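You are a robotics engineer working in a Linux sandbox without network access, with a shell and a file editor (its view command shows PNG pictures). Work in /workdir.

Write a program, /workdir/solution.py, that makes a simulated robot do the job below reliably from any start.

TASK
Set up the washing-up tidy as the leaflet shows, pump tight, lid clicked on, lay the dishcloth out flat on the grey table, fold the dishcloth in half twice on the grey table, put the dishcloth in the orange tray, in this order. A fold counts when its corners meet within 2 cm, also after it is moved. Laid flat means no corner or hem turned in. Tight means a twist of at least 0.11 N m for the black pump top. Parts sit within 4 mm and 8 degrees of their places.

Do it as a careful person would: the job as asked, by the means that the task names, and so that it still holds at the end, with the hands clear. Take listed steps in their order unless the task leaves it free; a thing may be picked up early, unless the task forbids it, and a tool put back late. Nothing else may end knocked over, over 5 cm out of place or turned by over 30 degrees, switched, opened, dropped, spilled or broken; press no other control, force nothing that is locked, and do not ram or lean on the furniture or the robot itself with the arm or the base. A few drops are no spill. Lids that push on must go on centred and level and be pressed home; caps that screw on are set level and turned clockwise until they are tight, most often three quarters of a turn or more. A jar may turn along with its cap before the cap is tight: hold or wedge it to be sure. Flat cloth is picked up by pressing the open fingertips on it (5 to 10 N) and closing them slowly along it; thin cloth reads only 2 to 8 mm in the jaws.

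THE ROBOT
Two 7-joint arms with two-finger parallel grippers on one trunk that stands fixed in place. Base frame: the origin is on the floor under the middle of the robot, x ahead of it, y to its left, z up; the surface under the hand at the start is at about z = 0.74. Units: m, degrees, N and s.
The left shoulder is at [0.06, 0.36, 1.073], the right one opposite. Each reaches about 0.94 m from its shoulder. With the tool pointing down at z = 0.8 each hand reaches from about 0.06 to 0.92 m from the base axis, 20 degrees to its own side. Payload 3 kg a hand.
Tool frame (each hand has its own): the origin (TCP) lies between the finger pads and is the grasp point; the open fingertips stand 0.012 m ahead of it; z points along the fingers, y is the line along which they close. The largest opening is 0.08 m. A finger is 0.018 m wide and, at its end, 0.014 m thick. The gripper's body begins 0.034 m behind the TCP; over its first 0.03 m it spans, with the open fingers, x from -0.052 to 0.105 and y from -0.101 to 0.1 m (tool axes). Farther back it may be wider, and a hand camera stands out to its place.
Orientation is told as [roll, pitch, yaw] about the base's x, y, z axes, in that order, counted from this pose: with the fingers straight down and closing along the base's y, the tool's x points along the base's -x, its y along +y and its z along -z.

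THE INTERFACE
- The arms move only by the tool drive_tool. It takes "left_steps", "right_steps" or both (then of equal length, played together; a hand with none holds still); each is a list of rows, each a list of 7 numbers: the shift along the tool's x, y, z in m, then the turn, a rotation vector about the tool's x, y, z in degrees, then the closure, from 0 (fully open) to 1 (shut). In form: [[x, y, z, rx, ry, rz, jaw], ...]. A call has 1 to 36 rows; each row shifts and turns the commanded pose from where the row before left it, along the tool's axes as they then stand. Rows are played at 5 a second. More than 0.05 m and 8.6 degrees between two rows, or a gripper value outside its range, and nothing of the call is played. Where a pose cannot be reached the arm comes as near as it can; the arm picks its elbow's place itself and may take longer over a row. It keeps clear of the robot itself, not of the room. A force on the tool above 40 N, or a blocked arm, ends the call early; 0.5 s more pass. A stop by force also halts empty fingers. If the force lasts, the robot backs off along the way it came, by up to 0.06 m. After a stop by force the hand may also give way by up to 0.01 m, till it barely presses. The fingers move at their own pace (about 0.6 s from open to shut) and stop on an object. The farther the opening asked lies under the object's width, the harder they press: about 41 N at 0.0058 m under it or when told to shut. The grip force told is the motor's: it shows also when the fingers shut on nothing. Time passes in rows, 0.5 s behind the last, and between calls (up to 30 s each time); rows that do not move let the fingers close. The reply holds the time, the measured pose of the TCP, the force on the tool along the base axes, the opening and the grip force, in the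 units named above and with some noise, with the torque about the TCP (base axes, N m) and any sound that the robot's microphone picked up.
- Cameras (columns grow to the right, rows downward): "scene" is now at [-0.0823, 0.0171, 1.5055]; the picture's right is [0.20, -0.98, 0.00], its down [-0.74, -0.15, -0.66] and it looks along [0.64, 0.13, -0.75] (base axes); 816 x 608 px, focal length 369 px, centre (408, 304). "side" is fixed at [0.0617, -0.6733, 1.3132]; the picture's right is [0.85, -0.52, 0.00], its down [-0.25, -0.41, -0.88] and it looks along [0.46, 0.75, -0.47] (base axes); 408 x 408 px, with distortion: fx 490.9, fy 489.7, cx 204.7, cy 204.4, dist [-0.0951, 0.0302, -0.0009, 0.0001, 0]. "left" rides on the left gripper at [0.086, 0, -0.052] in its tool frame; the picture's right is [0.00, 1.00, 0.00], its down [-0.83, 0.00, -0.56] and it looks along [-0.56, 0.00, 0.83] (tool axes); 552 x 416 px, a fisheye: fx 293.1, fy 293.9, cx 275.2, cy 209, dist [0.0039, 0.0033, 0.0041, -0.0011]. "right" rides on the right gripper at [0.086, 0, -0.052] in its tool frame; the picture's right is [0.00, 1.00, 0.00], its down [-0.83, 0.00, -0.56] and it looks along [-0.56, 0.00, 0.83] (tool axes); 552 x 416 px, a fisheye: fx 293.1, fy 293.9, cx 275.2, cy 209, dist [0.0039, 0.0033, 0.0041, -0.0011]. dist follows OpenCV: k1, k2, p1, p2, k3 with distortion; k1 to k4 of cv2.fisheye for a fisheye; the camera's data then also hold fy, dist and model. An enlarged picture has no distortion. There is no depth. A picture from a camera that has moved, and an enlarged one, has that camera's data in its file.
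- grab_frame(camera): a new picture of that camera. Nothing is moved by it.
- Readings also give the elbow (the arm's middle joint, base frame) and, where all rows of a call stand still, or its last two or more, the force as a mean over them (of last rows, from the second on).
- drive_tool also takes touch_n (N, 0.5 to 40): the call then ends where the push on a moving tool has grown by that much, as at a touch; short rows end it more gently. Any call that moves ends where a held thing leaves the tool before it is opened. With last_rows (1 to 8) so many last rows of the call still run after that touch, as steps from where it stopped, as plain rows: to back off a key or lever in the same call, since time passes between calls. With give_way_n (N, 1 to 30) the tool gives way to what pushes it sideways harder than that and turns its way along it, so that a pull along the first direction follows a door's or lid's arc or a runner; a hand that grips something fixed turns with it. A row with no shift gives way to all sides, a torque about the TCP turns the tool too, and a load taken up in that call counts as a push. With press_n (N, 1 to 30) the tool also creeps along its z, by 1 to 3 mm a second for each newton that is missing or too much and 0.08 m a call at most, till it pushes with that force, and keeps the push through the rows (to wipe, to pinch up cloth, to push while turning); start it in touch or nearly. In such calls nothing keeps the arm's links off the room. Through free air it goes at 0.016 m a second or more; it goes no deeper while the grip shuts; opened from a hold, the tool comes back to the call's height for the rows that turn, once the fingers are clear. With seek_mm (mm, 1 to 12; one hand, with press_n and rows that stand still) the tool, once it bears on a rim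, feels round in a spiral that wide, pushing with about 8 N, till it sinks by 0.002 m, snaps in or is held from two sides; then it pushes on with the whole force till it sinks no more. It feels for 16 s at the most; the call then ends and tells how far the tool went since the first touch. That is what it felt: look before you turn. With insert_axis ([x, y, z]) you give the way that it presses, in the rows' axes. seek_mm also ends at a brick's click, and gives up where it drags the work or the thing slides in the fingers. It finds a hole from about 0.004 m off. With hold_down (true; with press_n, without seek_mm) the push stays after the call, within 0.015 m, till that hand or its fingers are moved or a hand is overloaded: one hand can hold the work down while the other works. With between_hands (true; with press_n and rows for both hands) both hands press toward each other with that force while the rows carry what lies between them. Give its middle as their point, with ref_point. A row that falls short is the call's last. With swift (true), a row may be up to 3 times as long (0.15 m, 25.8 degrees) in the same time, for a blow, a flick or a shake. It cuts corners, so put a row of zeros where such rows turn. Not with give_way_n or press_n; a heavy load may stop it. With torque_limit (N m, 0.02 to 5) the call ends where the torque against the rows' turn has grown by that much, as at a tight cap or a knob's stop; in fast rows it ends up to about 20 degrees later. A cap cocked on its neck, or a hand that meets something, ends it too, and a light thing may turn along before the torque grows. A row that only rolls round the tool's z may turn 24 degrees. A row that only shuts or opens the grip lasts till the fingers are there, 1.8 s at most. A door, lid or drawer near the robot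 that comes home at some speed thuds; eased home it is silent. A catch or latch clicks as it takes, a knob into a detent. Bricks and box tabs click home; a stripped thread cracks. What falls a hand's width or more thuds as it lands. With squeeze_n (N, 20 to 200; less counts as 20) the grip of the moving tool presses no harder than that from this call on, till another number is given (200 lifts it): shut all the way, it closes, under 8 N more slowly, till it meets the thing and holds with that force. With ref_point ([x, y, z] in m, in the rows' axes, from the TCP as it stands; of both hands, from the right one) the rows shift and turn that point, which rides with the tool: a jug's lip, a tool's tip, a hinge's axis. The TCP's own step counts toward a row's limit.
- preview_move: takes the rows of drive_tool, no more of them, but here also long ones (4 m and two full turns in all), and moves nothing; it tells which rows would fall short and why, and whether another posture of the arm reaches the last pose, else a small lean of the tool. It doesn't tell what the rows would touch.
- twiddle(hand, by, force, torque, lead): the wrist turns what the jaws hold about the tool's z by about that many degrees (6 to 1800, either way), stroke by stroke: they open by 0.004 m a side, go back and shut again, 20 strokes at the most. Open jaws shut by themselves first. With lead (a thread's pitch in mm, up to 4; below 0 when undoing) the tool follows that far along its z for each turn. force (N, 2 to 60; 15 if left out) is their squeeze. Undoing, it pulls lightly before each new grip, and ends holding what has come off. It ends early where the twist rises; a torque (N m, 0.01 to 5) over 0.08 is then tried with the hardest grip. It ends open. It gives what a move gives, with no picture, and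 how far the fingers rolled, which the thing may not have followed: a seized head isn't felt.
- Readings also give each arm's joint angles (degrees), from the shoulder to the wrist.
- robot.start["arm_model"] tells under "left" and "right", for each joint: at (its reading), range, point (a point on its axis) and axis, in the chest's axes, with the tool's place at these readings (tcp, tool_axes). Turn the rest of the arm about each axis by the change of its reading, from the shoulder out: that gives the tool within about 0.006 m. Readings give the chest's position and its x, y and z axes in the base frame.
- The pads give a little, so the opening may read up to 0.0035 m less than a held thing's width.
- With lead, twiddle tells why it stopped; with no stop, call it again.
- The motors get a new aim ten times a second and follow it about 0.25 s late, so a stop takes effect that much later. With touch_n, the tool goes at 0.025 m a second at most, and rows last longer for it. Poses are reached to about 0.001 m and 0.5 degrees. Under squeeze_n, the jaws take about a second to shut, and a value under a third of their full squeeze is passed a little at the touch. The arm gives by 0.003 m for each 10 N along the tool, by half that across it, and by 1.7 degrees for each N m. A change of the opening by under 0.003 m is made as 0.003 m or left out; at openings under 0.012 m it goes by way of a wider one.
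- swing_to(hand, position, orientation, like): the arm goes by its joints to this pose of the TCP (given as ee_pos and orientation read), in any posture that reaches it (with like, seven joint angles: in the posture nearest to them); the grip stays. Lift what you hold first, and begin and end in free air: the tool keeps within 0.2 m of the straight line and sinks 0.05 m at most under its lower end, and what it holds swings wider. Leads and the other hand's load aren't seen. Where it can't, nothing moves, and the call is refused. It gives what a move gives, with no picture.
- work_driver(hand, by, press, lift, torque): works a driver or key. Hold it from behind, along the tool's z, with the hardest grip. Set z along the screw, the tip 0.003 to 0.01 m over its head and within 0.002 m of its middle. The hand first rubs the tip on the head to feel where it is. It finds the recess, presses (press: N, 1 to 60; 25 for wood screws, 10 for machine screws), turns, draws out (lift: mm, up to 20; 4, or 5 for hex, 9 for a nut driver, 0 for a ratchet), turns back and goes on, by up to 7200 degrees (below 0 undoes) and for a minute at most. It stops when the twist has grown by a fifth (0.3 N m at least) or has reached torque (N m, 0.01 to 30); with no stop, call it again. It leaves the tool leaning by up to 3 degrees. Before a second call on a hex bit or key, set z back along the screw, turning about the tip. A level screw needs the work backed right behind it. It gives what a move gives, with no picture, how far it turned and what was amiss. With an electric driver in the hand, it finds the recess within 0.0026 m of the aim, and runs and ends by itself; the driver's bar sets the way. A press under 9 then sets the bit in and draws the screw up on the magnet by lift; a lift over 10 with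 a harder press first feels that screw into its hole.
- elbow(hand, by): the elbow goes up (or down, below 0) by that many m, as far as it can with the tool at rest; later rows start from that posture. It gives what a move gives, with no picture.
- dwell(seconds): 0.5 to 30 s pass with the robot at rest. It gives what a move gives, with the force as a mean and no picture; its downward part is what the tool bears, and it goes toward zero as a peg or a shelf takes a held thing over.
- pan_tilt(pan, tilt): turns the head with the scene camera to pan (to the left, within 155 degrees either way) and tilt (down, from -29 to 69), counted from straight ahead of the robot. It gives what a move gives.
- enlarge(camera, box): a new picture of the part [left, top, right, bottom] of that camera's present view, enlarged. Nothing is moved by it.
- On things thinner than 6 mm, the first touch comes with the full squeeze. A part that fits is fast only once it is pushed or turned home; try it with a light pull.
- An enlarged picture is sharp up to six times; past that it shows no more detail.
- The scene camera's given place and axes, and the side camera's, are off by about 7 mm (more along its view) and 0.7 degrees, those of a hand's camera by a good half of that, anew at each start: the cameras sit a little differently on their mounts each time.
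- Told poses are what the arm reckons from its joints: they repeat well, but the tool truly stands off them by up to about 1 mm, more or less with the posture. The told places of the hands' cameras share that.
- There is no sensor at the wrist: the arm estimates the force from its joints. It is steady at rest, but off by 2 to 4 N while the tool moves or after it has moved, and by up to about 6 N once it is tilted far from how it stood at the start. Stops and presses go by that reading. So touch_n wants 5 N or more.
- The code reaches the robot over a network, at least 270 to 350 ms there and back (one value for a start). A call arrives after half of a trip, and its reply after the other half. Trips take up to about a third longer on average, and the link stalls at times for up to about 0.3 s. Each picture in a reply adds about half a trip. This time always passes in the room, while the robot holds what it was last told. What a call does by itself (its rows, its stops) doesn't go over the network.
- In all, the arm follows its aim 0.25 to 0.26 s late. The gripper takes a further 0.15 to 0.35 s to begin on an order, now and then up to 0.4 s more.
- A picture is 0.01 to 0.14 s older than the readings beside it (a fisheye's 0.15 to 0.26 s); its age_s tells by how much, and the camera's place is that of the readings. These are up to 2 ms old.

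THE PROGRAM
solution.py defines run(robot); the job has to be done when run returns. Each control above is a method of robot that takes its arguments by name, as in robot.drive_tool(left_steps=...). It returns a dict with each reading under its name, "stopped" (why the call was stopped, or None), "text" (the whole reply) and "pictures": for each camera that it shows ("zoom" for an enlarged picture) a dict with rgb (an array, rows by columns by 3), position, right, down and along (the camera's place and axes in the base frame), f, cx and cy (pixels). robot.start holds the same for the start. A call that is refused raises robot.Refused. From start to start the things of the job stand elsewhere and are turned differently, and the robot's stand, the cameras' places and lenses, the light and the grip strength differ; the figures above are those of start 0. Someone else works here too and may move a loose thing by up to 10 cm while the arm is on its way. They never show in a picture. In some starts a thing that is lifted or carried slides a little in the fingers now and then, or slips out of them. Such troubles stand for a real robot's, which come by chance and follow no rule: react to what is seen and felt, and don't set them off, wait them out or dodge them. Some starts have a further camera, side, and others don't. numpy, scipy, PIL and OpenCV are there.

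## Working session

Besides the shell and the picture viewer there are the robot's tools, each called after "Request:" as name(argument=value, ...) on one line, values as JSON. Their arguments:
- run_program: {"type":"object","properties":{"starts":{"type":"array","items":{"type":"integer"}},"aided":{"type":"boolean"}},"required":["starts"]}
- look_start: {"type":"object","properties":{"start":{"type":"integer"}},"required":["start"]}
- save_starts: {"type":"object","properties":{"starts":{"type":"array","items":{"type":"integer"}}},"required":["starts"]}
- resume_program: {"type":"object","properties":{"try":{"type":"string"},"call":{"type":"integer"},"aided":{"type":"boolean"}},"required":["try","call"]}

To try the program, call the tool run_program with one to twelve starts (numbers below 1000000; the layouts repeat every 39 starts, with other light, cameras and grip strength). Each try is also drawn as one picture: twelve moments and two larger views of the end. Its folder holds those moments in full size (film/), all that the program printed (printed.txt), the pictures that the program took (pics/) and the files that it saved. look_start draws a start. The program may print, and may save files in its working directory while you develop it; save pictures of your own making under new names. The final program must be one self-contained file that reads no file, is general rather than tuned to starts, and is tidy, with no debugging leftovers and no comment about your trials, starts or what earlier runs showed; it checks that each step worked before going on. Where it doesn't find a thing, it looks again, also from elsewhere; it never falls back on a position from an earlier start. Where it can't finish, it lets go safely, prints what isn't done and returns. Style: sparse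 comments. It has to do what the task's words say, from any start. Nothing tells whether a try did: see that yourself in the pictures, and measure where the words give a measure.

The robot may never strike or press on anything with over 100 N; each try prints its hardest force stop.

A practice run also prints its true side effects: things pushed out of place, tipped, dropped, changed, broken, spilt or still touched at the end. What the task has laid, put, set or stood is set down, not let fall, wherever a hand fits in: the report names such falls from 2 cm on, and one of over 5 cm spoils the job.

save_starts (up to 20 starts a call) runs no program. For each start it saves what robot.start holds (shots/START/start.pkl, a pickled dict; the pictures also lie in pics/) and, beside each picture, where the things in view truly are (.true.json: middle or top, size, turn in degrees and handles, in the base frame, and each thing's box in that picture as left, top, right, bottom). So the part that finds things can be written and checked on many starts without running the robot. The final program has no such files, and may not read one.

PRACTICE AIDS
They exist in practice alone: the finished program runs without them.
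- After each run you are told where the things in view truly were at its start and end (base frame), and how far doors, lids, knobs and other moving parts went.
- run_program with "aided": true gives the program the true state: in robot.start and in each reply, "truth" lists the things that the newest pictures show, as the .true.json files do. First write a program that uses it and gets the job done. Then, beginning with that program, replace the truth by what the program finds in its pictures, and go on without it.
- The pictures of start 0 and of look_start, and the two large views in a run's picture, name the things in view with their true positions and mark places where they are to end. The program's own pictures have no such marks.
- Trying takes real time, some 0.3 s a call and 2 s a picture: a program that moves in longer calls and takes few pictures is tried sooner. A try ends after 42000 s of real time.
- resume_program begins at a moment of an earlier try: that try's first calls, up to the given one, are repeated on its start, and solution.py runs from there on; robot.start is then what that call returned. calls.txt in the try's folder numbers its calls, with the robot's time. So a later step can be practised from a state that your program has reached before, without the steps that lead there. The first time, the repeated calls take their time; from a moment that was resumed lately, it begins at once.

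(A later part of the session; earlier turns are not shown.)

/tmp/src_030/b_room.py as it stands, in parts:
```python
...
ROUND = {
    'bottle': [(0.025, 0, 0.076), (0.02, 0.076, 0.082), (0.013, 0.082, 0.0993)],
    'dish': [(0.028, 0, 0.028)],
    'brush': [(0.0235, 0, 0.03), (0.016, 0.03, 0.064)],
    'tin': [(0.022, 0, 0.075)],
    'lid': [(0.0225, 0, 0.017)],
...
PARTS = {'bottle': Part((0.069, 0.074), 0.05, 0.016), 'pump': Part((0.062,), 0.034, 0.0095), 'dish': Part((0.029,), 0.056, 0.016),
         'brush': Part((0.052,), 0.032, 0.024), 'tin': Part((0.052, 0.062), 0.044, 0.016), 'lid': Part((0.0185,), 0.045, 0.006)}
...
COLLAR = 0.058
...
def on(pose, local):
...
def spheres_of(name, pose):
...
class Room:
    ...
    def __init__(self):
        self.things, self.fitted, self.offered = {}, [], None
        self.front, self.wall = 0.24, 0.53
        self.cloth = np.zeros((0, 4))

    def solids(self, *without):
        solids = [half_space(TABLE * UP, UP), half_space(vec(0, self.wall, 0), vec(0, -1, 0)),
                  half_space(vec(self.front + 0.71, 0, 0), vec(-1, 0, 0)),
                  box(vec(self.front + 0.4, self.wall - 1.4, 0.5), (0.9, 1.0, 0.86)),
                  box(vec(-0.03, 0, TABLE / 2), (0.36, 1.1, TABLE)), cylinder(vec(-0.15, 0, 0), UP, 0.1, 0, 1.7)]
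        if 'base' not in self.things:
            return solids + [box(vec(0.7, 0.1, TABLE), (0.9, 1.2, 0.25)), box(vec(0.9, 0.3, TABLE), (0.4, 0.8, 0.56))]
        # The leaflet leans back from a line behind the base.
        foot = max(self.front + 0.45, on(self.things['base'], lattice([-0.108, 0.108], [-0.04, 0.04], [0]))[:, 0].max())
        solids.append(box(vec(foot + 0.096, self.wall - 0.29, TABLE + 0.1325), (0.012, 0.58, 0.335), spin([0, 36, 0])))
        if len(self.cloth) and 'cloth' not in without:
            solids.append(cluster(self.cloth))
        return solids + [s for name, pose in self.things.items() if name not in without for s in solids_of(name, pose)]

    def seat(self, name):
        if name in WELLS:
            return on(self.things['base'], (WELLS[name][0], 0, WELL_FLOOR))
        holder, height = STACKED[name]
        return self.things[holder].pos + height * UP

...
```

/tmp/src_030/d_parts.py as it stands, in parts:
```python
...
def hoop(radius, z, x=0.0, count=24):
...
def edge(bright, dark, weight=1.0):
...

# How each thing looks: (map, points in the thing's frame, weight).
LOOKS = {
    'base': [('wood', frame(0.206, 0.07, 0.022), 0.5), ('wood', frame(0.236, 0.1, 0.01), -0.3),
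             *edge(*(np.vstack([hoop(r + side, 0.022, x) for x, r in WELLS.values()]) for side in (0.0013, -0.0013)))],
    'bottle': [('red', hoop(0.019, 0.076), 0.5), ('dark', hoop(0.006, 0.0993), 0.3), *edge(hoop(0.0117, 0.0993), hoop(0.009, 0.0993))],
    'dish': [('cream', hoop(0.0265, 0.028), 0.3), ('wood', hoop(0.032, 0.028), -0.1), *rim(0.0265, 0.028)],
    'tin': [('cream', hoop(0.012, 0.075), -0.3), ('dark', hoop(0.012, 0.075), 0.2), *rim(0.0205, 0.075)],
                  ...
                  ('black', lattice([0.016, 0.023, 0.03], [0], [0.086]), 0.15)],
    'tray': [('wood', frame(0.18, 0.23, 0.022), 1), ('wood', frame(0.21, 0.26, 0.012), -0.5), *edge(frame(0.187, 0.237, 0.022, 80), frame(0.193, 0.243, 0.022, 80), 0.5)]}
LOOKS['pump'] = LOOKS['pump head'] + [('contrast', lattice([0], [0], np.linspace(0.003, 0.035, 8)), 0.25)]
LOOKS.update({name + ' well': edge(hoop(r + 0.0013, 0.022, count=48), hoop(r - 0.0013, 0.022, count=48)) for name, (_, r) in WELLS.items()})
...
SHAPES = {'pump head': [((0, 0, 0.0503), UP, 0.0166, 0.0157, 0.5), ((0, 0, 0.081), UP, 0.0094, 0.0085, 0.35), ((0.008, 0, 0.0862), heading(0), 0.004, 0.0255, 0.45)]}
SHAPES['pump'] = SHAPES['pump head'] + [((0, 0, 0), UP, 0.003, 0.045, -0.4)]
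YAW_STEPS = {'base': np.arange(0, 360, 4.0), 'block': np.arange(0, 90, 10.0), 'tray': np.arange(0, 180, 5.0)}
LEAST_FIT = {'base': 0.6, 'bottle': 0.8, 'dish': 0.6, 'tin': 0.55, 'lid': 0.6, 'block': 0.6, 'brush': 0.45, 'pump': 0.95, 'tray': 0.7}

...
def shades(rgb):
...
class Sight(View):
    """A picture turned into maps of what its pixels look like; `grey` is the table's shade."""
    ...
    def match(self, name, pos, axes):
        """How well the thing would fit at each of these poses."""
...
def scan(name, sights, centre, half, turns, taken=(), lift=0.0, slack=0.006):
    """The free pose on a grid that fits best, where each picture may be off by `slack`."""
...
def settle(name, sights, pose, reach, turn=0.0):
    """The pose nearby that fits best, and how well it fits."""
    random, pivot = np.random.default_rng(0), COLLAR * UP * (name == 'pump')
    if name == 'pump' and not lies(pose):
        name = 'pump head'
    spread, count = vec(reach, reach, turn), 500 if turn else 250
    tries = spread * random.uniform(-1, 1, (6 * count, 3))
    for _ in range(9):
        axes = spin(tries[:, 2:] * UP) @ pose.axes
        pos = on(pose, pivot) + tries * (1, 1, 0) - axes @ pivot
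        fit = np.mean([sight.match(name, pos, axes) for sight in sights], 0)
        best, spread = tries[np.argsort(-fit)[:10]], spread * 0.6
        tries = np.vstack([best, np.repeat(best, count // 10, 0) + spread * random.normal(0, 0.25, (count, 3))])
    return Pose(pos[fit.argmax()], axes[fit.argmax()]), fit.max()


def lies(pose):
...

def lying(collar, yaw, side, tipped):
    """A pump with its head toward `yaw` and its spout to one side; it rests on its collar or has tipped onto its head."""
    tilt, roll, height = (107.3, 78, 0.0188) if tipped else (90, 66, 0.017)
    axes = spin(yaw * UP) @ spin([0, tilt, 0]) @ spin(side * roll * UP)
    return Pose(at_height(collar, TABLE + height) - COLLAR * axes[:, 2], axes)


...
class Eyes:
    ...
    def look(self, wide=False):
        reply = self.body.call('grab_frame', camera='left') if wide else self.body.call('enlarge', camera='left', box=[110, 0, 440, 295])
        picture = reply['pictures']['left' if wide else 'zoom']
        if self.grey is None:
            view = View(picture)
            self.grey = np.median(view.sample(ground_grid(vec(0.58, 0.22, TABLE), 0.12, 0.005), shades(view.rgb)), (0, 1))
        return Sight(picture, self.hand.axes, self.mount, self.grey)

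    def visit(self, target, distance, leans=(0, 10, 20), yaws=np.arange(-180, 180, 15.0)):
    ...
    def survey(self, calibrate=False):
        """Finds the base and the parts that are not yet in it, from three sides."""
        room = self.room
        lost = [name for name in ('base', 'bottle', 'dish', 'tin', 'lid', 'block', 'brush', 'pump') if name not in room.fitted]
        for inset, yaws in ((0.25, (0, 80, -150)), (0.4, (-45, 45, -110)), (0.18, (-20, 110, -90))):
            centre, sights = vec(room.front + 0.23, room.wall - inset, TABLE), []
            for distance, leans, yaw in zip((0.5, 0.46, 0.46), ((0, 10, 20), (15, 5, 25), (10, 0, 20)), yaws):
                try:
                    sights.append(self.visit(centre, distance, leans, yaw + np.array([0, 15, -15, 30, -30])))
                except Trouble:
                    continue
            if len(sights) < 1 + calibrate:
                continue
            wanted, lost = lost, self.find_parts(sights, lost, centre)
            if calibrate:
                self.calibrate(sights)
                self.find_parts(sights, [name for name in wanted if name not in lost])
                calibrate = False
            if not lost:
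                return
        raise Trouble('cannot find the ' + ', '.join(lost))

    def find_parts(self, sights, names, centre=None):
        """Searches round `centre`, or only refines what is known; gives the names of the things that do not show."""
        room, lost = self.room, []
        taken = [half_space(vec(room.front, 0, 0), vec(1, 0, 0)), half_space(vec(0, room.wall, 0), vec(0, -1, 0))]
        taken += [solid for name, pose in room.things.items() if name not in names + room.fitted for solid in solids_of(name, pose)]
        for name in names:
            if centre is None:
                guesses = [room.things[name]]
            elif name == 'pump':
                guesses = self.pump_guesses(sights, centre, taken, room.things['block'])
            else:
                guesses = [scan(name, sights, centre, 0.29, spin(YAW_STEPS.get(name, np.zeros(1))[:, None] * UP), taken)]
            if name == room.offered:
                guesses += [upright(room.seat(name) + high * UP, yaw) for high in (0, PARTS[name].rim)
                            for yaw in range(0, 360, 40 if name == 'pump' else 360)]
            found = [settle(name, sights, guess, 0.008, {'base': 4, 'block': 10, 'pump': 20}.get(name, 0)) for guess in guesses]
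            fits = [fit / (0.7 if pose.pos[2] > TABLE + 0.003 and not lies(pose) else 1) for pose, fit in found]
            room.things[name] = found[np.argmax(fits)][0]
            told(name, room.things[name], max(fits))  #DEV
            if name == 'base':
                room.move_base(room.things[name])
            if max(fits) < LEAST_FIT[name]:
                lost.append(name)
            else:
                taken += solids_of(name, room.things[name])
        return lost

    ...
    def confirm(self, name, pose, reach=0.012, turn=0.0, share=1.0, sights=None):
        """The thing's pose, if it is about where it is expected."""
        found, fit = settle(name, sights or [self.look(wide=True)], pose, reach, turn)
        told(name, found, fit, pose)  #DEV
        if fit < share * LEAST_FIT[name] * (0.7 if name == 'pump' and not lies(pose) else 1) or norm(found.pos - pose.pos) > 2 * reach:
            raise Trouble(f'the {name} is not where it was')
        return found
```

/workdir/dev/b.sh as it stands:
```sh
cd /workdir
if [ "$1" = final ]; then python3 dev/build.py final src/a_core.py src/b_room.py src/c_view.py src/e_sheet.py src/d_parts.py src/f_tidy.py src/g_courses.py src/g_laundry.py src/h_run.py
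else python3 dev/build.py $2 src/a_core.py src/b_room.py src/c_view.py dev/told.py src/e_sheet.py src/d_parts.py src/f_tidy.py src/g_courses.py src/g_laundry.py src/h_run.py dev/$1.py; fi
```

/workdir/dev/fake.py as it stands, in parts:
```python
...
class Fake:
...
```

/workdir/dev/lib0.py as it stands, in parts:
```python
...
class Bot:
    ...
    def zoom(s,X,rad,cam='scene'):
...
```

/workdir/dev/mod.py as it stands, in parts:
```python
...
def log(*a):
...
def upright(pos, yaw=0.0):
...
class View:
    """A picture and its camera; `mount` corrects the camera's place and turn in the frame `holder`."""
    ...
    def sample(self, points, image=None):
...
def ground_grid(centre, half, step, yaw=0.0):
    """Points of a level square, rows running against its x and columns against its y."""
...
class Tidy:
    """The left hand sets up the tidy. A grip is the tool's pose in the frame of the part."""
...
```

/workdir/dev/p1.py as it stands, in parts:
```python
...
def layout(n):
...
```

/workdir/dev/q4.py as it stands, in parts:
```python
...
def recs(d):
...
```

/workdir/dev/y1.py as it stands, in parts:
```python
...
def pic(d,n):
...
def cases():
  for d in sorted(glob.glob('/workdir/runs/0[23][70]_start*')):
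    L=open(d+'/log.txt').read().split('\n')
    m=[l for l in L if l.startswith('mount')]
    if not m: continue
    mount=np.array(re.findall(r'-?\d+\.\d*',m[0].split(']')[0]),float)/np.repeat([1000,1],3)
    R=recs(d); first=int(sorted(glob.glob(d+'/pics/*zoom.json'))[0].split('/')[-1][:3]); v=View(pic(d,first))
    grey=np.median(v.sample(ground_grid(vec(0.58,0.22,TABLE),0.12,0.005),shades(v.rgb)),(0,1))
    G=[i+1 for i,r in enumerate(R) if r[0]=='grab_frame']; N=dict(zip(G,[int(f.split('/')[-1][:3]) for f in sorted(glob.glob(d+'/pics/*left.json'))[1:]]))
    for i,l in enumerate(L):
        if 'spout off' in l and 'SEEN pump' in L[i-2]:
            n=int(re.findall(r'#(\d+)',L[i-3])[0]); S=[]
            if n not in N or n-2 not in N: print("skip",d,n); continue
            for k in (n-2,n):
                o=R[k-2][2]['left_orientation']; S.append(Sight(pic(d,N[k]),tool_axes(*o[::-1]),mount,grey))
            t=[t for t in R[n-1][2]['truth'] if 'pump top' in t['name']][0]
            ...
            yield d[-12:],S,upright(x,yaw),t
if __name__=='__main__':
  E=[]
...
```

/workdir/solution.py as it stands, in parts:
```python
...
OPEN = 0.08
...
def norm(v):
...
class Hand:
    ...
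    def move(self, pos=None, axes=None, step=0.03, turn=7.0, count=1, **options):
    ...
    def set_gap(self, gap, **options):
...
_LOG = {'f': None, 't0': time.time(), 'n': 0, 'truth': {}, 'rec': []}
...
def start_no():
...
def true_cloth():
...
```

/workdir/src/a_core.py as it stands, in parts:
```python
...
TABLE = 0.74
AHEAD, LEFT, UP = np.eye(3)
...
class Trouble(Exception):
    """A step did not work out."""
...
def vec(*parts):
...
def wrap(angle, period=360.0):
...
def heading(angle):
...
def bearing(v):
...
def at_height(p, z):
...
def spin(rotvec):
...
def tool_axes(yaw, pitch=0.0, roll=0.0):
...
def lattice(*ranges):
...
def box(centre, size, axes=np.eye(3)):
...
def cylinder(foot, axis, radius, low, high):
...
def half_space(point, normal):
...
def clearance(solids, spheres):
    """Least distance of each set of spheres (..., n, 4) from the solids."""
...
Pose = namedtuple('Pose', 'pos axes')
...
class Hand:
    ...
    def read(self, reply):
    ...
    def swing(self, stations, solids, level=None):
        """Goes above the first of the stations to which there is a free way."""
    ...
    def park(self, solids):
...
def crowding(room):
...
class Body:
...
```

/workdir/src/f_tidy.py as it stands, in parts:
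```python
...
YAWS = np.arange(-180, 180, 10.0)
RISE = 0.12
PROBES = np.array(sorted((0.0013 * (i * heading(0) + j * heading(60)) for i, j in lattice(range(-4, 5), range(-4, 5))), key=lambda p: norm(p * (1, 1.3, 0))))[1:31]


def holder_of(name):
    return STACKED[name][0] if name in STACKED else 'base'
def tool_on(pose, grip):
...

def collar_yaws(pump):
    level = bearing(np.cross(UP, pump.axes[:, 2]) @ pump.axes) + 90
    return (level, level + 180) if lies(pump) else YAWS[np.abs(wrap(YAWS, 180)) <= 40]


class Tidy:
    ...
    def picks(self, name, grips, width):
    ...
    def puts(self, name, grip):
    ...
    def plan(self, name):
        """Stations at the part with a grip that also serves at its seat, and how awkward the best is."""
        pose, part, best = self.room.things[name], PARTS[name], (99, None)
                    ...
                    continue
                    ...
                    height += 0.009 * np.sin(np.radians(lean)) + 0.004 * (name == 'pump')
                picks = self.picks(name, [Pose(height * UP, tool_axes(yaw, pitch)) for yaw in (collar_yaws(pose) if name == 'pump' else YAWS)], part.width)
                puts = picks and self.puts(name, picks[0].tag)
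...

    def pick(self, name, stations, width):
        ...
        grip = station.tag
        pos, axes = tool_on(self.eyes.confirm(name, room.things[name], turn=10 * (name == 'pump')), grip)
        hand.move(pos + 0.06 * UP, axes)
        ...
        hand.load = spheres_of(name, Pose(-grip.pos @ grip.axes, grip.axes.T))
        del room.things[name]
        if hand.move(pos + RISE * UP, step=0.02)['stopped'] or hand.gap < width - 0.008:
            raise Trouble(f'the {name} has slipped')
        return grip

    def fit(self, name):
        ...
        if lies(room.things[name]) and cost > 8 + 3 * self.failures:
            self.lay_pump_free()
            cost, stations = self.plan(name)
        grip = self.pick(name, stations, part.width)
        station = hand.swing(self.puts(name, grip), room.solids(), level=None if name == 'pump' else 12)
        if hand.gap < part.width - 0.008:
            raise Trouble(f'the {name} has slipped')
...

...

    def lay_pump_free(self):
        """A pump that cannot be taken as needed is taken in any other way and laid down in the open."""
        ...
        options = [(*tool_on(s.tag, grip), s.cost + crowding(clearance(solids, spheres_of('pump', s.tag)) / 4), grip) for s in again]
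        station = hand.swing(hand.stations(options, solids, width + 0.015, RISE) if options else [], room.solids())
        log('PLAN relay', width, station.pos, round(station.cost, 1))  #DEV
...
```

View /tmp/a.png

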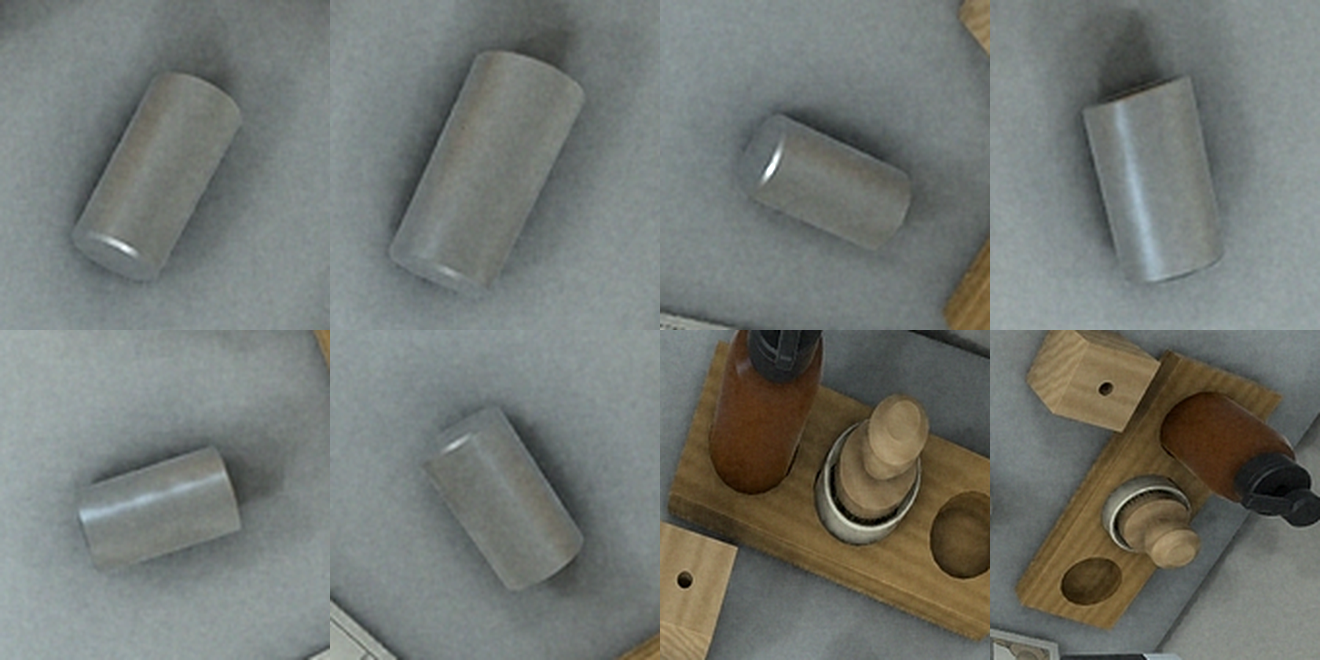

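```bash
cd /workdir; python3 - <<'EOF'
def rep(a,b):
    global s
    assert s.count(a)==1,(s.count(a),a)
    s=s.replace(a,b)
p='src/d_parts.py'; s=open(p).read()
rep("""# How each thing looks:""","""def flank(radius, low, high, angles=(145, 180, 215)):
    \"\"\"Points on the upper side of a lying cylinder.\"\"\"
    return np.array([radius * heading(a) + z * UP for a in angles for z in np.linspace(low, high, 7)])


# How each thing looks:""")
rep("""0.022, 80), 0.5)]}
""","""0.022, 80), 0.5)],
    'lying bottle': [('red', flank(0.025, 0.004, 0.074), 0.9), ('red', flank(0.036, 0.004, 0.074, (90, -90)), -0.4), ('dark', flank(0.013, 0.086, 0.096), 0.3),
                     ('dark', flank(0.023, 0.088, 0.098, (90, -90)), -0.2)],
    'lying brush': [('wood', np.vstack([flank(0.022, 0.02, 0.028), flank(0.015, 0.04, 0.06)]), 0.9), ('dark', flank(0.022, 0.003, 0.012), 0.4),
                    ('wood', np.vstack([flank(0.026, 0.04, 0.06, (90, -90)), flank(0.014, 0.073, 0.078)]), -0.6), ('red', flank(0.015, 0.04, 0.06), -0.5)],
    'lying tin': [('cream', flank(0.022, 0.005, 0.07), 0.5), ('wood', flank(0.022, 0.005, 0.07), -0.6), ('cream', flank(0.032, 0.005, 0.07, (90, -90)), -0.5),
                  *edge(flank(0.02, 0.005, 0.07, (90, -90)), flank(0.025, 0.005, 0.07, (90, -90)), 0.6)]}
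""")
rep("""SHAPES['pump'] = ""","""SHAPES.update({'lying bottle': [((0, 0, 0), UP, 0.025, 0.076, 0.5)], 'lying tin': [((0, 0, 0), UP, 0.022, 0.075, -1)]})
SHAPES['pump'] = """)
rep("""'pump': 0.95, 'tray': 0.7}""","""'pump': 0.95, 'tray': 0.7,
             'pump head': 0.66, 'lying bottle': 0.5, 'lying brush': 0.5, 'lying tin': 0.4}""")
rep("""    random, pivot = np.random.default_rng(0), COLLAR * UP * (name == 'pump')
    if name == 'pump' and not lies(pose):
        name = 'pump head'
""","""    random, pivot = np.random.default_rng(0), COLLAR * UP * (name == 'pump') + 0.04 * UP * (name != 'pump' and lies(pose))
    name = guise(name, pose)
""")
rep("""def lying(collar,""","""def guise(name, pose):
    \"\"\"The entry of LOOKS that suits the pose.\"\"\"
    if name == 'pump':
        return name if lies(pose) else 'pump head'
    return 'lying ' + name if lies(pose) else name


def toppled(name, middle, yaw):
    \"\"\"A round part on its side, with its top toward `yaw`.\"\"\"
    return Pose(at_height(middle, TABLE + ROUND[name][0][0]) - ROUND[name][-1][-1] / 2 * heading(yaw), spin(yaw * UP) @ spin([0, 90, 0]))


def lying(collar,""")
rep("""            if not lost:
                return
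        raise Trouble('cannot find the ' + ', '.join(lost))
""","""            if not lost:
                return self.find_mouth()
        raise Trouble('cannot find the ' + ', '.join(lost))

    def find_mouth(self):
        \"\"\"Looks at one end of the tin, if it lies, to tell its dark mouth from its bottom.\"\"\"
        tin = self.room.things['tin']
        if lies(tin):
            middle, axis = on(tin, 0.0375 * UP), tin.axes[:, 2]
            sight = self.visit(middle, 0.3, (45, 35, 25), bearing(axis) + np.array([0, 15, -15, 180, 165, 195]))
            facing = bearing(axis * np.sign((sight.pos - middle) @ axis))
            light = sight.sample(on(toppled('tin', middle, facing), hoop(0.008, 0.075))[None], sight.maps['light']).mean()
            log('   mouth light %.2f facing %.0f' % (light, facing))  #DEV
            self.room.things['tin'] = toppled('tin', middle, facing + 180 * (light > -0.45))
""")
rep("""            found = [settle(name, sights, guess, 0.008, {'base': 4, 'block': 10, 'pump': 20}.get(name, 0)) for guess in guesses]
            fits = [fit / (0.7 if pose.pos[2] > TABLE + 0.003 and not lies(pose) else 1) for pose, fit in found]
""","""            if name in room.lifted and 'lying ' + name in LOOKS:
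                turns = [toppled(name, centre, yaw).axes for yaw in range(0, 360, 15)]
                guesses.append(scan('lying ' + name, sights, centre, 0.31, turns, taken, ROUND[name][0][0], 0.004))
            found = [settle(name, sights, guess, 0.008, {'base': 4, 'block': 10, 'pump': 20}.get(name, 12 * lies(guess))) for guess in guesses]
            seated = [name != 'pump' and pose.pos[2] > TABLE + 0.003 and not lies(pose) for pose, _ in found]
            fits = [fit / LEAST_FIT[guise(name, pose)] / (1 - 0.3 * high) for (pose, fit), high in zip(found, seated)]
            if name in room.lifted: log('   guesses', [(guise(name, p), round(f, 2)) for p, f in found])  #DEV
""")
rep("if max(fits) < LEAST_FIT[name]:","if max(fits) < 1:")
rep("if fit < share * LEAST_FIT[name] * (0.7 if name == 'pump' and not lies(pose) else 1) or","if fit < share * LEAST_FIT[guise(name, pose)] or")
open(p,'w').write(s)

p='src/b_room.py'; s=open(p).read()
rep("self.things, self.fitted, self.offered = {}, [], None","self.things, self.fitted, self.lifted, self.offered = {}, [], set(), None")
open(p,'w').write(s)

p='src/f_tidy.py'; s=open(p).read()
rep("""def collar_yaws(pump):
    level = bearing(np.cross(UP, pump.axes[:, 2]) @ pump.axes) + 90
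    return (level, level + 180) if lies(pump) else YAWS[np.abs(wrap(YAWS, 180)) <= 40]
""","""def grip_yaws(name, pose):
    if lies(pose):
        level = bearing(np.cross(UP, pose.axes[:, 2]) @ pose.axes) + 90
        return level, level + 180
    return YAWS[np.abs(wrap(YAWS, 180)) <= 40] if name == 'pump' else YAWS
""")
rep("(collar_yaws(pose) if name == 'pump' else YAWS)","grip_yaws(name, pose)")
rep("turn=10 * (name == 'pump')), grip)","turn=10 * (name == 'pump' or lies(room.things[name]))), grip)")
rep("        del room.things[name]\n","        del room.things[name]\n        room.lifted.add(name)\n")
rep("""            self.lay_pump_free()
            cost, stations = self.plan(name)
        grip = self.pick(name, stations, part.width)
        station = hand.swing(self.puts(name, grip), room.solids(), level=None if name == 'pump' else 12)
""","""            self.lay_free(name)
            cost, stations = self.plan(name)
        level = None if name == 'pump' or lies(room.things[name]) else 12
        grip = self.pick(name, stations, part.width)
        station = hand.swing(self.puts(name, grip), room.solids(), level)
""")
a=s.index("    def lay_pump_free(self):"); b=s.index("        station = hand.swing(hand.stations(options, solids, width + 0.015")
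s=s[:a]+'''    def lay_free(self, name):
        """A lying part that cannot be taken as needed is taken in any other way and laid down in the open."""
        hand, room, part, pose = self.hand, self.room, PARTS[name], self.room.things[name]
        top = bearing(UP @ pose.axes)
        across = (part.grips[0] - 0.004) * UP + 0.004 * heading(top)
        holds = {part.width: [Pose(across, tool_axes(yaw, pitch)) for yaw in grip_yaws(name, pose) for pitch in range(-120, 121, 15)]}
        if name == 'pump':
            sides = [(side, axis) for side in heading(top + np.arange(-30, 31, 15)) for axis in (UP, -UP)]
            holds[0.04] = [Pose(0.07 * UP + 0.0165 * side + shift * np.cross(side, UP), np.c_[np.cross(side, axis), axis, -side])
                           for side, axis in sides for shift in (0, 0.005, -0.005)]
            holds[0.006] = [Pose(z * UP + 0.003 * side, spin(pitch * np.cross(side, UP)) @ np.c_[axis, np.cross(axis, side), -side])
                            for side, axis in sides for z in (0.03, 0.015) for pitch in (0, 17, -17, 35)]
        choices = [(self.picks(name, [g for g in grips if (pose.axes @ g.axes)[2, 2] < -0.75], width), width) for width, grips in holds.items()]
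        stations, width = min(choices, key=lambda c: c[0][0].cost + 2 * (c[1] < 0.01) if c[0] else 99)
        grip = self.pick(name, stations, width)
        solids = room.solids()[1:]
        spots = lattice(room.front + np.arange(0.09, 0.33, 0.035), room.wall - np.arange(0.13, 0.5, 0.04), np.arange(0, 360, 30))
        places = [lying(spot, spot[2], np.sign(pose.axes[2, 1]), False) if name == 'pump' else toppled(name, spot, spot[2]) for spot in spots]
        again = [(*tool_on(place, Pose(part.grips[0] * UP, tool_axes(yaw, pitch))), 0, place) for place in places
                 if clearance(solids, spheres_of(name, place)) > 0.015 for yaw in grip_yaws(name, place) for pitch in (45, -45)]
        again = hand.stations(again, room.solids(), part.width + 0.02, RISE, 0.0015, keep=150) if again else []
        options = [(*tool_on(s.tag, grip), s.cost + crowding(clearance(solids, spheres_of(name, s.tag)) / 4), grip) for s in again]
'''+s[b:]
open(p,'w').write(s)
EOF
sh dev/b.sh r_mix mod; cat > dev/y2.py <<'EOF'
"""Lying parts in the survey pictures of a run: y2.py DIR first-picture-numbers."""
from y1 import *
def sights_of(d):
    L=open(d+'/log.txt').read().split('\n'); m=[l for l in L if l.startswith('mount')]
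    mount=np.array(re.findall(r'-?\d+\.\d*',m[0].split(']')[0]),float)/np.repeat([1000,1],3)
    R=recs(d); Z=[int(f.split('/')[-1][:3]) for f in sorted(glob.glob(d+'/pics/*zoom.json'))]; v=View(pic(d,Z[0]))
    grey=np.median(v.sample(ground_grid(vec(0.58,0.22,TABLE),0.12,0.005),shades(v.rgb)),(0,1))
    W=[int(f.split('/')[-1][:3]) for f in sorted(glob.glob(d+'/pics/*left.json'))[1:]]
    for kind,N in (('enlarge',Z),('grab_frame',W)):
      for i,n in zip([i for i,r in enumerate(R) if r[0]==kind],N):
        o=next(r[2]['left_orientation'] for r in R[i::-1] if 'left_orientation' in r[2])
        yield i+1,n,(lambda o=o,n=n:Sight(pic(d,n),tool_axes(*o[::-1]),mount,grey)),{t['name']:t for t in R[i][2].get('truth',[])}
if __name__=='__main__':
    import time
    S=[s for s in sights_of('/workdir/runs/030_start42') if s[1]>=265]
    for k in (0,3,6):
        sights=[s[2]() for s in S[k:k+3]]; centre=vec(.52,.3,TABLE); t0=time.time()
        for name in ('tin','bottle','brush'):
            turns=[toppled(name,centre,yaw).axes for yaw in range(0,360,15)]
            g=scan('lying '+name,sights,centre,0.31,turns,[],ROUND[name][0][0],0.004); p,f=settle(name,sights,g,0.008,12)
            print(name,on(g,0.0375*UP).round(3),on(p,0.0375*UP).round(4),round(bearing(p.axes[:,2])),'%.2f'%f,[round(float(s.match('lying '+name,p.pos[None],p.axes[None])[0]),2) for s in sights],round(time.time()-t0,1))
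EOF
cd dev; python3 y2.py
```

```text
tin [0.63  0.29  0.762] [0.6298 0.2863 0.762 ] -102 0.79 [0.81, 0.95, 0.62] 1.3
bottle [0.535 0.434 0.765] [0.5342 0.4401 0.765 ] -102 0.69 [0.66, 0.8, 0.62] 2.8
brush [0.764 0.244 0.764] [0.7659 0.2455 0.7635] -90 1.14 [1.14, 1.12, 1.17] 4.1
tin [0.632 0.29  0.762] [0.6313 0.2873 0.762 ] 78 1.03 [1.12, 0.94, 1.03] 1.3
bottle [0.531 0.44  0.765] [0.5312 0.4406 0.765 ] -114 0.80 [0.91, 1.01, 0.49] 2.8
brush [0.766 0.244 0.764] [0.7669 0.2477 0.7635] -92 1.14 [1.13, 1.18, 1.11] 4.1
tin [0.758 0.329 0.762] [0.76   0.3241 0.762 ] 89 0.55 [0.49, 0.62, 0.54] 1.5
bottle [0.532 0.444 0.765] [0.5274 0.4398 0.765 ] -98 0.60 [0.53, 0.81, 0.47] 3.6
brush [0.764 0.244 0.764] [0.7649 0.2448 0.7635] -90 1.14 [1.15, 1.1, 1.17] 4.9
```

```bash
cd /workdir; python3 - <<'EOF'
def rep(a,b):
    global s
    assert s.count(a)==1,(s.count(a),a)
    s=s.replace(a,b)
p='src/d_parts.py'; s=open(p).read()
rep("'lying bottle': 0.5, 'lying brush': 0.5, 'lying tin': 0.4}","'lying bottle': 0.7, 'lying brush': 0.6, 'lying tin': 0.55}")
rep("""                guesses.append(scan('lying ' + name, sights, centre, 0.31, turns, taken, ROUND[name][0][0], 0.004))
""","""                leaflet = half_space(room.leaflet_foot() * AHEAD, -AHEAD)
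                guesses.append(scan('lying ' + name, sights, centre, 0.31, turns, taken + [leaflet], ROUND[name][0][0], 0.004))
""")
open(p,'w').write(s)
p='src/b_room.py'; s=open(p).read()
rep("""        # The leaflet leans back from a line behind the base.
        foot = max(self.front + 0.45, on(self.things['base'], lattice([-0.108, 0.108], [-0.04, 0.04], [0]))[:, 0].max())
        solids.append(box(vec(foot + 0.096,""","""        solids.append(box(vec(self.leaflet_foot() + 0.096,""")
rep("""    def seat(self, name):""","""    def leaflet_foot(self):
        \"\"\"The leaflet leans back from a line behind the base.\"\"\"
        return max(self.front + 0.45, on(self.things['base'], lattice([-0.108, 0.108], [-0.04, 0.04], [0]))[:, 0].max())

    def seat(self, name):""")
open(p,'w').write(s)
EOF
sh dev/b.sh r_mix mod; cat dev/p4.py; sed -n 1,60p dev/p1.py
```

```text
"""Smoke test of the assembly code with a stand-in robot."""
from p1 import *
n=int(sys.argv[1]); true=layout(n)
class F2(Fake):
    width=0.03
    def reply(s):
        r=Fake.reply(s)
        if s.gap['left']<0.001: r['left_finger_gap']=F2.width-0.001
        r['pictures']={**r['pictures'],'zoom':r['pictures']['left']}; return r
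    def drive_tool(s,**kw):
        r=Fake.drive_tool(s,**kw)
        if s.gap['left']<0.001: r['left_finger_gap']=F2.width-0.001
        if 'touch_n' in kw and kw['touch_n']==6: pass
        return r
real_settle=mod.settle
def scan(name,*a,**k): return true.things[name]
def settle(name,sights,pose,reach,turn=0.0):
    real_settle(name,sights,pose,reach,turn)
    return pose,(2.0 if name.endswith('well') or pose.pos[2]<TABLE+.003 or any(p.axes[2,2]<.7 for p in [pose]) or reach!=0.008 else 0.1)
if len(sys.argv)>2: mod.scan=scan; mod.settle=settle
osd=Tidy.screw_down
def sd(self): F2.width=0.034; return osd(self)
Tidy.screw_down=sd
op=Tidy.pick
def pick(self,name,st,width): F2.width=width; return op(self,name,st,width)
Tidy.pick=pick
mod.trace=lambda *a:None
t0=time.time(); mod.run(F2(n)); print(time.time()-t0)
"""Planning of all assembly steps on the saved layouts."""
import sys,time; sys.path.insert(0,'/workdir/dev')
from fake import *
from told import NAMES
def layout(n):
    T=truth(n); room=Room(); t=T['grey table']['top']; room.front=t[0]-0.357; room.wall=t[1]+0.459
    for k,t in T.items():
        name=NAMES.get(k)
        if k=='dishcloth': room.cloth=balls([vec(np.array(t['centre'][:2])+d,TABLE+.008) for d in lattice(*[np.arange(-.05,.051,.025)]*2)],.02)
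        if name in(None,'leaflet'): continue
        c=np.array(t['centre'])
        if name!='pump': room.things[name]=upright(at_height(c,TABLE),t['yaw'])
        elif t['tilt']<20: room.things[name]=upright(c-.0085*heading(t['yaw']-90)-.045*UP,t['yaw']-90)
        else:
            y=t['yaw']-90+62.6*(t['tilt']>100); room.things[name]=lying(c+.014*heading(y)-.007*heading(y+90),y,1,t['tilt']>100)
    return room
if __name__=='__main__':
  for n in map(int,sys.argv[1:]):
    print('=====',n); f=Fake(n); body=Body(f); room=layout(n); job=Tidy(body,room,None); t0=time.time()
    mod.trace=lambda *a:None
    body.right.park(room.solids()); body.left.park(room.solids())
    for name in list(PARTS)[:int(os.environ.get('N',6))]:
        try:
            h=body.left; st=job.plan(name)
            if not st and name=='pump':
                def pick(name,stations,width):
                    s=h.swing(stations,room.solids()); print('   end grip %.1f room %.4f'%(s.cost,s.room)); job.g=s.tag; room.things.pop(name); return s.tag
                class Ey:
                    def survey(s):
                        P=h.aim; room.things['pump']=Pose(P.pos-RISE*UP-P.axes@job.g.axes.T@job.g.pos,P.axes@job.g.axes.T)
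                job.pick=pick; job.eyes=Ey(); job.lay_pump_free(); st=job.plan(name)
            if not st: raise Trouble('no plan')
            s=h.swing(st,room.solids()); grip=s.tag
            h.load=spheres_of(name,Pose(-grip.pos@grip.axes,grip.axes.T)); room.things.pop(name)
            h.swing(job.puts(name,grip),room.solids(),level=None if name=='pump' else 12)
        except Trouble as e: print('   !!!',name,e)
        h.load=np.zeros((0,4))
        room.things[name]=upright(room.seat(name),bearing(room.things['base'].axes[:,0])-90); room.fitted.append(name)
        if name=='pump':
            try: h.swing(job.plan_strokes(),room.solids())
            except Trouble as e: print('   !!!',e)
    print('   cpu %.0f'%(time.time()-t0))
```

```bash
cd /workdir/dev; cat > p9.py <<'EOF'
"""Planning for toppled parts."""
from p1 import *
mod.trace=lambda *a:None; mod.log=lambda *a:None
for n in map(int,sys.argv[1:]):
    f=Fake(n); body=Body(f); room=layout(n); job=Tidy(body,room,None); h=body.left; r=np.random.default_rng(n); out=[]
    body.right.park(room.solids()); body.left.park(room.solids())
    for name in PARTS:
        if name in('bottle','brush','tin'):
            o=room.things[name]
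            while 1:
                p=toppled(name,o.pos+r.normal(0,.04,3),r.uniform(0,360))
                if clearance(room.solids(name)[1:],spheres_of(name,p))>0.002 and p.pos[0]>room.front+.04: break
            room.things[name]=p; t0=time.process_time()
            try:
                cost,st=job.plan(name); out.append('%s %.1f'%(name,cost))
                if cost>8:
                    def pick(name,stations,width):
                        if not stations: raise Trouble('no pick')
                        s=h.swing(stations,room.solids()); job.g=s.tag; room.things.pop(name); return s.tag
                    class Ey:
                        def survey(s):
                            P=h.aim; room.things[name]=Pose(P.pos-RISE*UP-P.axes@job.g.axes.T@job.g.pos,P.axes@job.g.axes.T)
                    job.pick=pick; job.eyes=Ey(); job.lay_free(name); cost,st=job.plan(name); out.append('-> %.1f'%cost)
                if not st: raise Trouble('no plan')
                s=h.swing(st,room.solids()); grip=s.tag
                h.load=spheres_of(name,Pose(-grip.pos@grip.axes,grip.axes.T)); room.things.pop(name)
                h.swing(job.puts(name,grip),room.solids())
            except Trouble as e: out.append('!!! %s'%e)
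            out.append('(%.0fs) |'%(time.process_time()-t0))
        h.load=np.zeros((0,4))
        room.things[name]=upright(room.seat(name),bearing(room.things['base'].axes[:,0])-90); room.fitted.append(name)
    print(n,*out,flush=True)
EOF
(python3 p9.py 0 1 2 3 4 5 6 7 8 9 > /tmp/o1.txt 2>&1 & python3 p9.py 10 11 12 13 14 15 16 17 18 19 > /tmp/o2.txt 2>&1; wait); cat /tmp/o1.txt /tmp/o2.txt | cut -c1-200
```

```text
0 bottle 99.0 !!! no pick (0s) | brush 2.3 (0s) | tin 99.0 !!! no pick (0s) |
1 bottle 99.0 !!! no pick (0s) | brush 99.0 !!! no pick (0s) | tin 99.0 !!! no pick (0s) |
2 bottle 99.0 -> 2.8 (2s) | brush 3.7 (1s) | tin 99.0 !!! no pick (0s) |
3 bottle 99.0 -> 3.2 (2s) | brush 99.0 !!! no pick (0s) | tin 4.9 (1s) |
4 bottle 99.0 !!! no pick (0s) | brush 6.1 (0s) | tin 99.0 !!! no pick (0s) |
5 bottle 99.0 -> 2.2 (2s) | brush 99.0 -> 2.3 (2s) | tin 99.0 -> 2.8 (3s) |
6 bottle 99.0 -> 2.3 (1s) | brush 99.0 -> 1.7 (2s) | tin 2.3 (0s) |
7 bottle 99.0 -> 2.1 (3s) | brush 3.1 (1s) | tin 99.0 -> 2.7 (4s) |
8 bottle 99.0 -> 2.9 (3s) | brush 99.0 !!! no pick (0s) | tin 99.0 !!! no pick (0s) |
9 bottle 99.0 !!! no pick (0s) | brush 99.0 -> 2.3 (3s) | tin 2.9 (1s) |
10 bottle 99.0 !!! no pick (0s) | brush 99.0 -> 4.2 (3s) | tin 2.6 (0s) |
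11 bottle 99.0 !!! no pick (0s) | brush 5.4 (0s) | tin 7.5 (1s) |
12 bottle 99.0 -> 1.7 (3s) | brush 9.6 -> 2.2 (3s) | tin 99.0 !!! no pick (0s) |
13 bottle 99.0 -> 2.5 (2s) | brush 2.5 (0s) | tin 99.0 !!! no pick (0s) |
14 bottle 99.0 !!! no pick (0s) | brush 2.2 (0s) | tin 99.0 -> 2.6 (3s) |
15 bottle 3.1 (1s) | brush 99.0 -> 2.6 (3s) | tin 7.1 (0s) |
16 bottle 99.0 !!! no pick (0s) | brush 2.8 (0s) | tin 99.0 -> 2.3 (2s) |
17 bottle 99.0 -> 2.5 (1s) | brush 6.8 (1s) | tin 6.8 (0s) |
18 bottle 3.1 (0s) | brush 99.0 !!! no pick (0s) | tin 2.9 (1s) |
19 bottle 99.0 !!! no pick (0s) | brush 5.8 (0s) | tin 7.6 (1s) |
```

```bash
cd /workdir; python3 - <<'EOF'
def rep(a,b):
    global s
    assert s.count(a)==1,(s.count(a),a)
    s=s.replace(a,b)
p='src/f_tidy.py'; s=open(p).read()
rep("""        top = bearing(UP @ pose.axes)
        across = (part.grips[0] - 0.004) * UP + 0.004 * heading(top)
        holds = {part.width: [Pose(across, tool_axes(yaw, pitch)) for yaw in grip_yaws(name, pose) for pitch in range(-120, 121, 15)]}
        if name == 'pump':
            sides = [(side, axis) for side in heading(top + np.arange(-30, 31, 15)) for axis in (UP, -UP)]
""","""        tops = heading(bearing(UP @ pose.axes) + np.arange(-30, 31, 15))
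        holds = {width: [Pose(z * UP + 0.004 * top, tool_axes(bearing(top) + flip, pitch)) for z in heights for top in tops for flip in (0, 180)
                         for pitch in range(-120, 121, 15)] for width, heights in WAISTS[name].items()}
        if name == 'pump':
            sides = [(side, axis) for side in tops for axis in (UP, -UP)]
""")
rep("""RISE = 0.12
""","""RISE = 0.12
# The widths by which a lying part can be held, and where along it.
WAISTS = {'bottle': {0.05: (0.012, 0.04, 0.066), 0.026: (0.092,)}, 'pump': {0.034: (COLLAR,)}, 'brush': {0.032: (0.05,), 0.047: (0.022,)},
          'tin': {0.044: (0.01, 0.038, 0.065)}}
""")
open(p,'w').write(s)
EOF
sh dev/b.sh r_mix mod; cd dev; (python3 p9.py 0 1 2 3 4 5 6 7 8 9 > /tmp/o1.txt 2>&1 & python3 p9.py 10 11 12 13 14 15 16 17 18 19 > /tmp/o2.txt 2>&1; wait); cat /tmp/o1.txt /tmp/o2.txt | cut -c1-200
```

```text
0 bottle 99.0 -> 1.9 (3s) | brush 2.2 (0s) | tin 99.0 !!! no pick (0s) |
1 bottle 99.0 !!! no pick (0s) | brush 99.0 !!! no pick (0s) | tin 99.0 !!! no pick (0s) |
2 bottle 99.0 -> 2.8 (3s) | brush 3.7 (1s) | tin 99.0 -> 3.1 (4s) |
3 bottle 99.0 -> 3.2 (2s) | brush 99.0 -> 4.5 (2s) | tin 4.9 (1s) |
4 bottle 99.0 -> 2.0 (2s) | brush 5.9 (0s) | tin 99.0 -> 2.2 (2s) |
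5 bottle 99.0 -> 2.2 (2s) | brush 99.0 -> 2.3 (2s) | tin 99.0 -> 2.9 (3s) |
6 bottle 99.0 -> 2.1 (1s) | brush 99.0 -> 1.8 (2s) | tin 2.3 (0s) |
7 bottle 99.0 -> 2.2 (2s) | brush 3.1 (0s) | tin 99.0 -> 2.6 (3s) |
8 bottle 99.0 -> 2.9 (2s) | brush 99.0 !!! no pick (0s) | tin 99.0 -> 3.1 (2s) |
9 bottle 99.0 !!! no pick (0s) | brush 99.0 -> 2.2 (3s) | tin 2.9 (1s) |
10 bottle 99.0 -> 2.5 (2s) | brush 99.0 -> 4.2 (3s) | tin 2.6 (0s) |
11 bottle 99.0 -> 2.6 (3s) | brush 5.4 (0s) | tin 7.5 (1s) |
12 bottle 99.0 -> 1.7 (3s) | brush 9.6 -> 2.1 (3s) | tin 99.0 -> 2.1 (2s) |
13 bottle 99.0 -> 2.2 (2s) | brush 3.3 (0s) | tin 99.0 -> 2.3 (3s) |
14 bottle 99.0 -> 2.1 (2s) | brush 2.8 (0s) | tin 99.0 -> 2.7 (2s) |
15 bottle 3.1 (1s) | brush 99.0 -> 2.6 (2s) | tin 7.1 (1s) |
16 bottle 99.0 -> 2.5 (1s) | brush 2.7 (0s) | tin 99.0 -> 2.6 (2s) |
17 bottle 99.0 -> 3.6 (1s) | brush 6.8 (1s) | tin 6.8 (0s) |
18 bottle 3.1 (0s) | brush 99.0 !!! no pick (0s) | tin 2.9 (1s) |
19 bottle 99.0 -> 2.3 (2s) | brush 6.0 (0s) | tin 7.6 (1s) |
```

```bash
cd /workdir; cat > dev/r_mix.py <<'EOF'
_run, _pick = run, Tidy.pick
def pick(self, name, stations, width):
    grip = _pick(self, name, stations, width)
    if name in _LOG.get('topple', []):
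        _LOG['topple'].remove(name); hand = self.hand
        hand.move(axes=hand.aim.axes @ spin([0, 38, 0])); hand.move(self.origin.pos + 0.03 * UP, touch_n=8)
        hand.set_gap(min(width + 0.03, OPEN)); self.origin = None
        raise Trouble('toppled ' + name)
    return grip
Tidy.pick = pick
def run(robot):
    _LOG['cap'] = 1250; _LOG['cloth first'] = range(78, 117)
    _LOG['topple'] = {117: ['bottle'], 126: ['brush', 'tin'], 131: ['bottle', 'brush'], 134: ['tin']}.get(start_no(), [])
    try: _run(robot)
    except TimeoutError: log('FAILED cap'); print('cap')
    C, op, top = true_cloth()
    print('corners apart %.0f mm, open %.2f' % (1000 * norm(C[:, None] - C).max(), op))
EOF
sh dev/b.sh final; python3 -m pyflakes solution.py 2>/dev/null || python3 -c "
import ast,sys; ast.parse(open('/workdir/solution.py').read()); print('parsed')"; wc -l solution.py; grep -n "log(\|told\|mark(\|DEV\|trace(" solution.py | head; cp solution.py /tmp/final_a.py
sh dev/b.sh r_mix mod; cd dev; sed -i 's/^mod.trace=lambda \*a:None/mod.trace=lambda *a:None; mod.start_no=lambda:117/' p4.py; timeout 500 python3 p4.py 0 x 2>&1 | grep -v "SEEN\|PLAN\|stroke\|short\|gap" | tail -30 | cut -c1-200
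```

```text
parsed
2009 solution.py
540:        self.told = Pose(vec(picture['position']), Rotation.from_matrix(np.c_[picture['right'], picture['down'], picture['along']]).as_matrix())
548:        self.pos = self.told.pos + self.holder @ mount[:3]
549:        self.axes = spin(self.holder @ mount[3:]) @ self.told.axes
640:        red, green, blue = np.log(cv2.GaussianBlur(view.sample(self.grid), (0, 0), 0.9) + 6).transpose(2, 0, 1)
825:    return np.log(cv2.GaussianBlur(rgb, (0, 0), 0.7) + 4)
mod.Trouble: toppled bottle

During handling of the above exception, another exception occurred:

Traceback (most recent call last):
  File "/workdir/dev/p4.py", line 28, in <module>
    t0=time.time(); mod.run(F2(n)); print(time.time()-t0)
                    ~~~~~~~^^^^^^^
  File "/workdir/dev/mod.py", line 2154, in run
    try: _run(robot)
         ~~~~^^^^^^^
  File "/workdir/dev/mod.py", line 2129, in run
    worker(body, room, eyes).work()
    ~~~~~~~~~~~~~~~~~~~~~~~~~~~~~^^
  File "/workdir/dev/mod.py", line 1218, in work
    self.insist(self.fit, name)
    ~~~~~~~~~~~^^^^^^^^^^^^^^^^
  File "/workdir/dev/mod.py", line 1232, in insist
    self.eyes.survey()
    ~~~~~~~~~~~~~~~~^^
  File "/workdir/dev/mod.py", line 1093, in survey
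    wanted, lost = lost, self.find_parts(sights, lost, centre)
                         ~~~~~~~~~~~~~~~^^^^^^^^^^^^^^^^^^^^^^
  File "/workdir/dev/mod.py", line 1131, in find_parts
    guesses.append(scan('lying ' + name, sights, centre, 0.31, turns, taken + [leaflet], ROUND[name][0][0], 0.004))
                   ~~~~^^^^^^^^^^^^^^^^^^^^^^^^^^^^^^^^^^^^^^^^^^^^^^^^^^^^^^^^^^^^^^^^^^^^^^^^^^^^^^^^^^^^^^^^^^^
  File "/workdir/dev/p4.py", line 16, in scan
    def scan(name,*a,**k): return true.things[name]
                                  ~~~~~~~~~~~^^^^^^
KeyError: 'lying bottle'
```

```bash
cd /workdir/dev; python3 - <<'EOF'
s=open('p4.py').read()
s=s.replace("def scan(name,*a,**k): return true.things[name]","real_scan=mod.scan\ndef scan(name,*a,**k):\n    if 'lying' in name: real_scan(name,*a,**k); return toppled(name[6:],true.things[name[6:]].pos,40)\n    return true.things[name]")
s=s.replace("    return pose,(2.0 if","    if name in ('bottle','brush','tin') and lies(pose): return pose,5\n    return pose,(2.0 if")
s=s.replace("lambda:117","lambda:int(os.environ.get('S',117))")
open('p4.py','w').write(s)
EOF
for S in 117 126; do S=$S timeout 280 python3 p4.py 0 x 2>&1 | grep -v "SEEN\|PLAN\|stroke\|short\|gap\|twist\|spout" | tail -22 | cut -c1-160; done
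```

```text
edges 0.3920 0.6015
CLOTH 1 share 0.34 open 0.00 top -740 (  0    0 -740) (  0    0 -740) (  0    0 -740) (  0    0 -740) | 0 0 0 0 max 0 
TROUBLE toppled bottle
   guesses [('bottle', 2.0), ('lying bottle', 5)]
   guesses [('bottle', 2.0), ('lying bottle', 5)]
TROUBLE the bottle cannot be reached
   guesses [('bottle', 2.0), ('lying bottle', 5)]
   guesses [('bottle', 2.0), ('lying bottle', 5)]
TROUBLE the bottle cannot be reached
   guesses [('bottle', 2.0), ('lying bottle', 5)]
   guesses [('bottle', 2.0), ('lying bottle', 5)]
TROUBLE the bottle cannot be reached
   guesses [('bottle', 2.0), ('lying bottle', 5)]
   guesses [('bottle', 2.0), ('lying bottle', 5)]
TROUBLE the bottle cannot be reached
   guesses [('bottle', 2.0), ('lying bottle', 5)]
   guesses [('bottle', 2.0), ('lying bottle', 5)]
TROUBLE the bottle cannot be reached
FAILED the bottle cannot be reached
Not done: setting up the tidy; laying out, folding and stowing the dishcloth (the bottle cannot be reached).
corners apart 0 mm, open 0.00
120.49167609214783
edges 0.3920 0.6015
CLOTH 1 share 0.34 open 0.00 top -740 (  0    0 -740) (  0    0 -740) (  0    0 -740) (  0    0 -740) | 0 0 0 0 max 0 
TROUBLE toppled brush
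   guesses [('brush', 2.0), ('lying brush', 5)]
   guesses [('brush', 2.0), ('lying brush', 5)]
TROUBLE the brush cannot be reached
   guesses [('brush', 2.0), ('lying brush', 5)]
   guesses [('brush', 2.0), ('lying brush', 5)]
TROUBLE the brush cannot be reached
   guesses [('brush', 2.0), ('lying brush', 5)]
   guesses [('brush', 2.0), ('lying brush', 5)]
TROUBLE the brush cannot be reached
   guesses [('brush', 2.0), ('lying brush', 5)]
   guesses [('brush', 2.0), ('lying brush', 5)]
TROUBLE the brush cannot be reached
   guesses [('brush', 2.0), ('lying brush', 5)]
   guesses [('brush', 2.0), ('lying brush', 5)]
TROUBLE the brush cannot be reached
FAILED the brush cannot be reached
Not done: setting up the tidy; laying out, folding and stowing the dishcloth (the brush cannot be reached).
corners apart 0 mm, open 0.00
60.193442821502686
```

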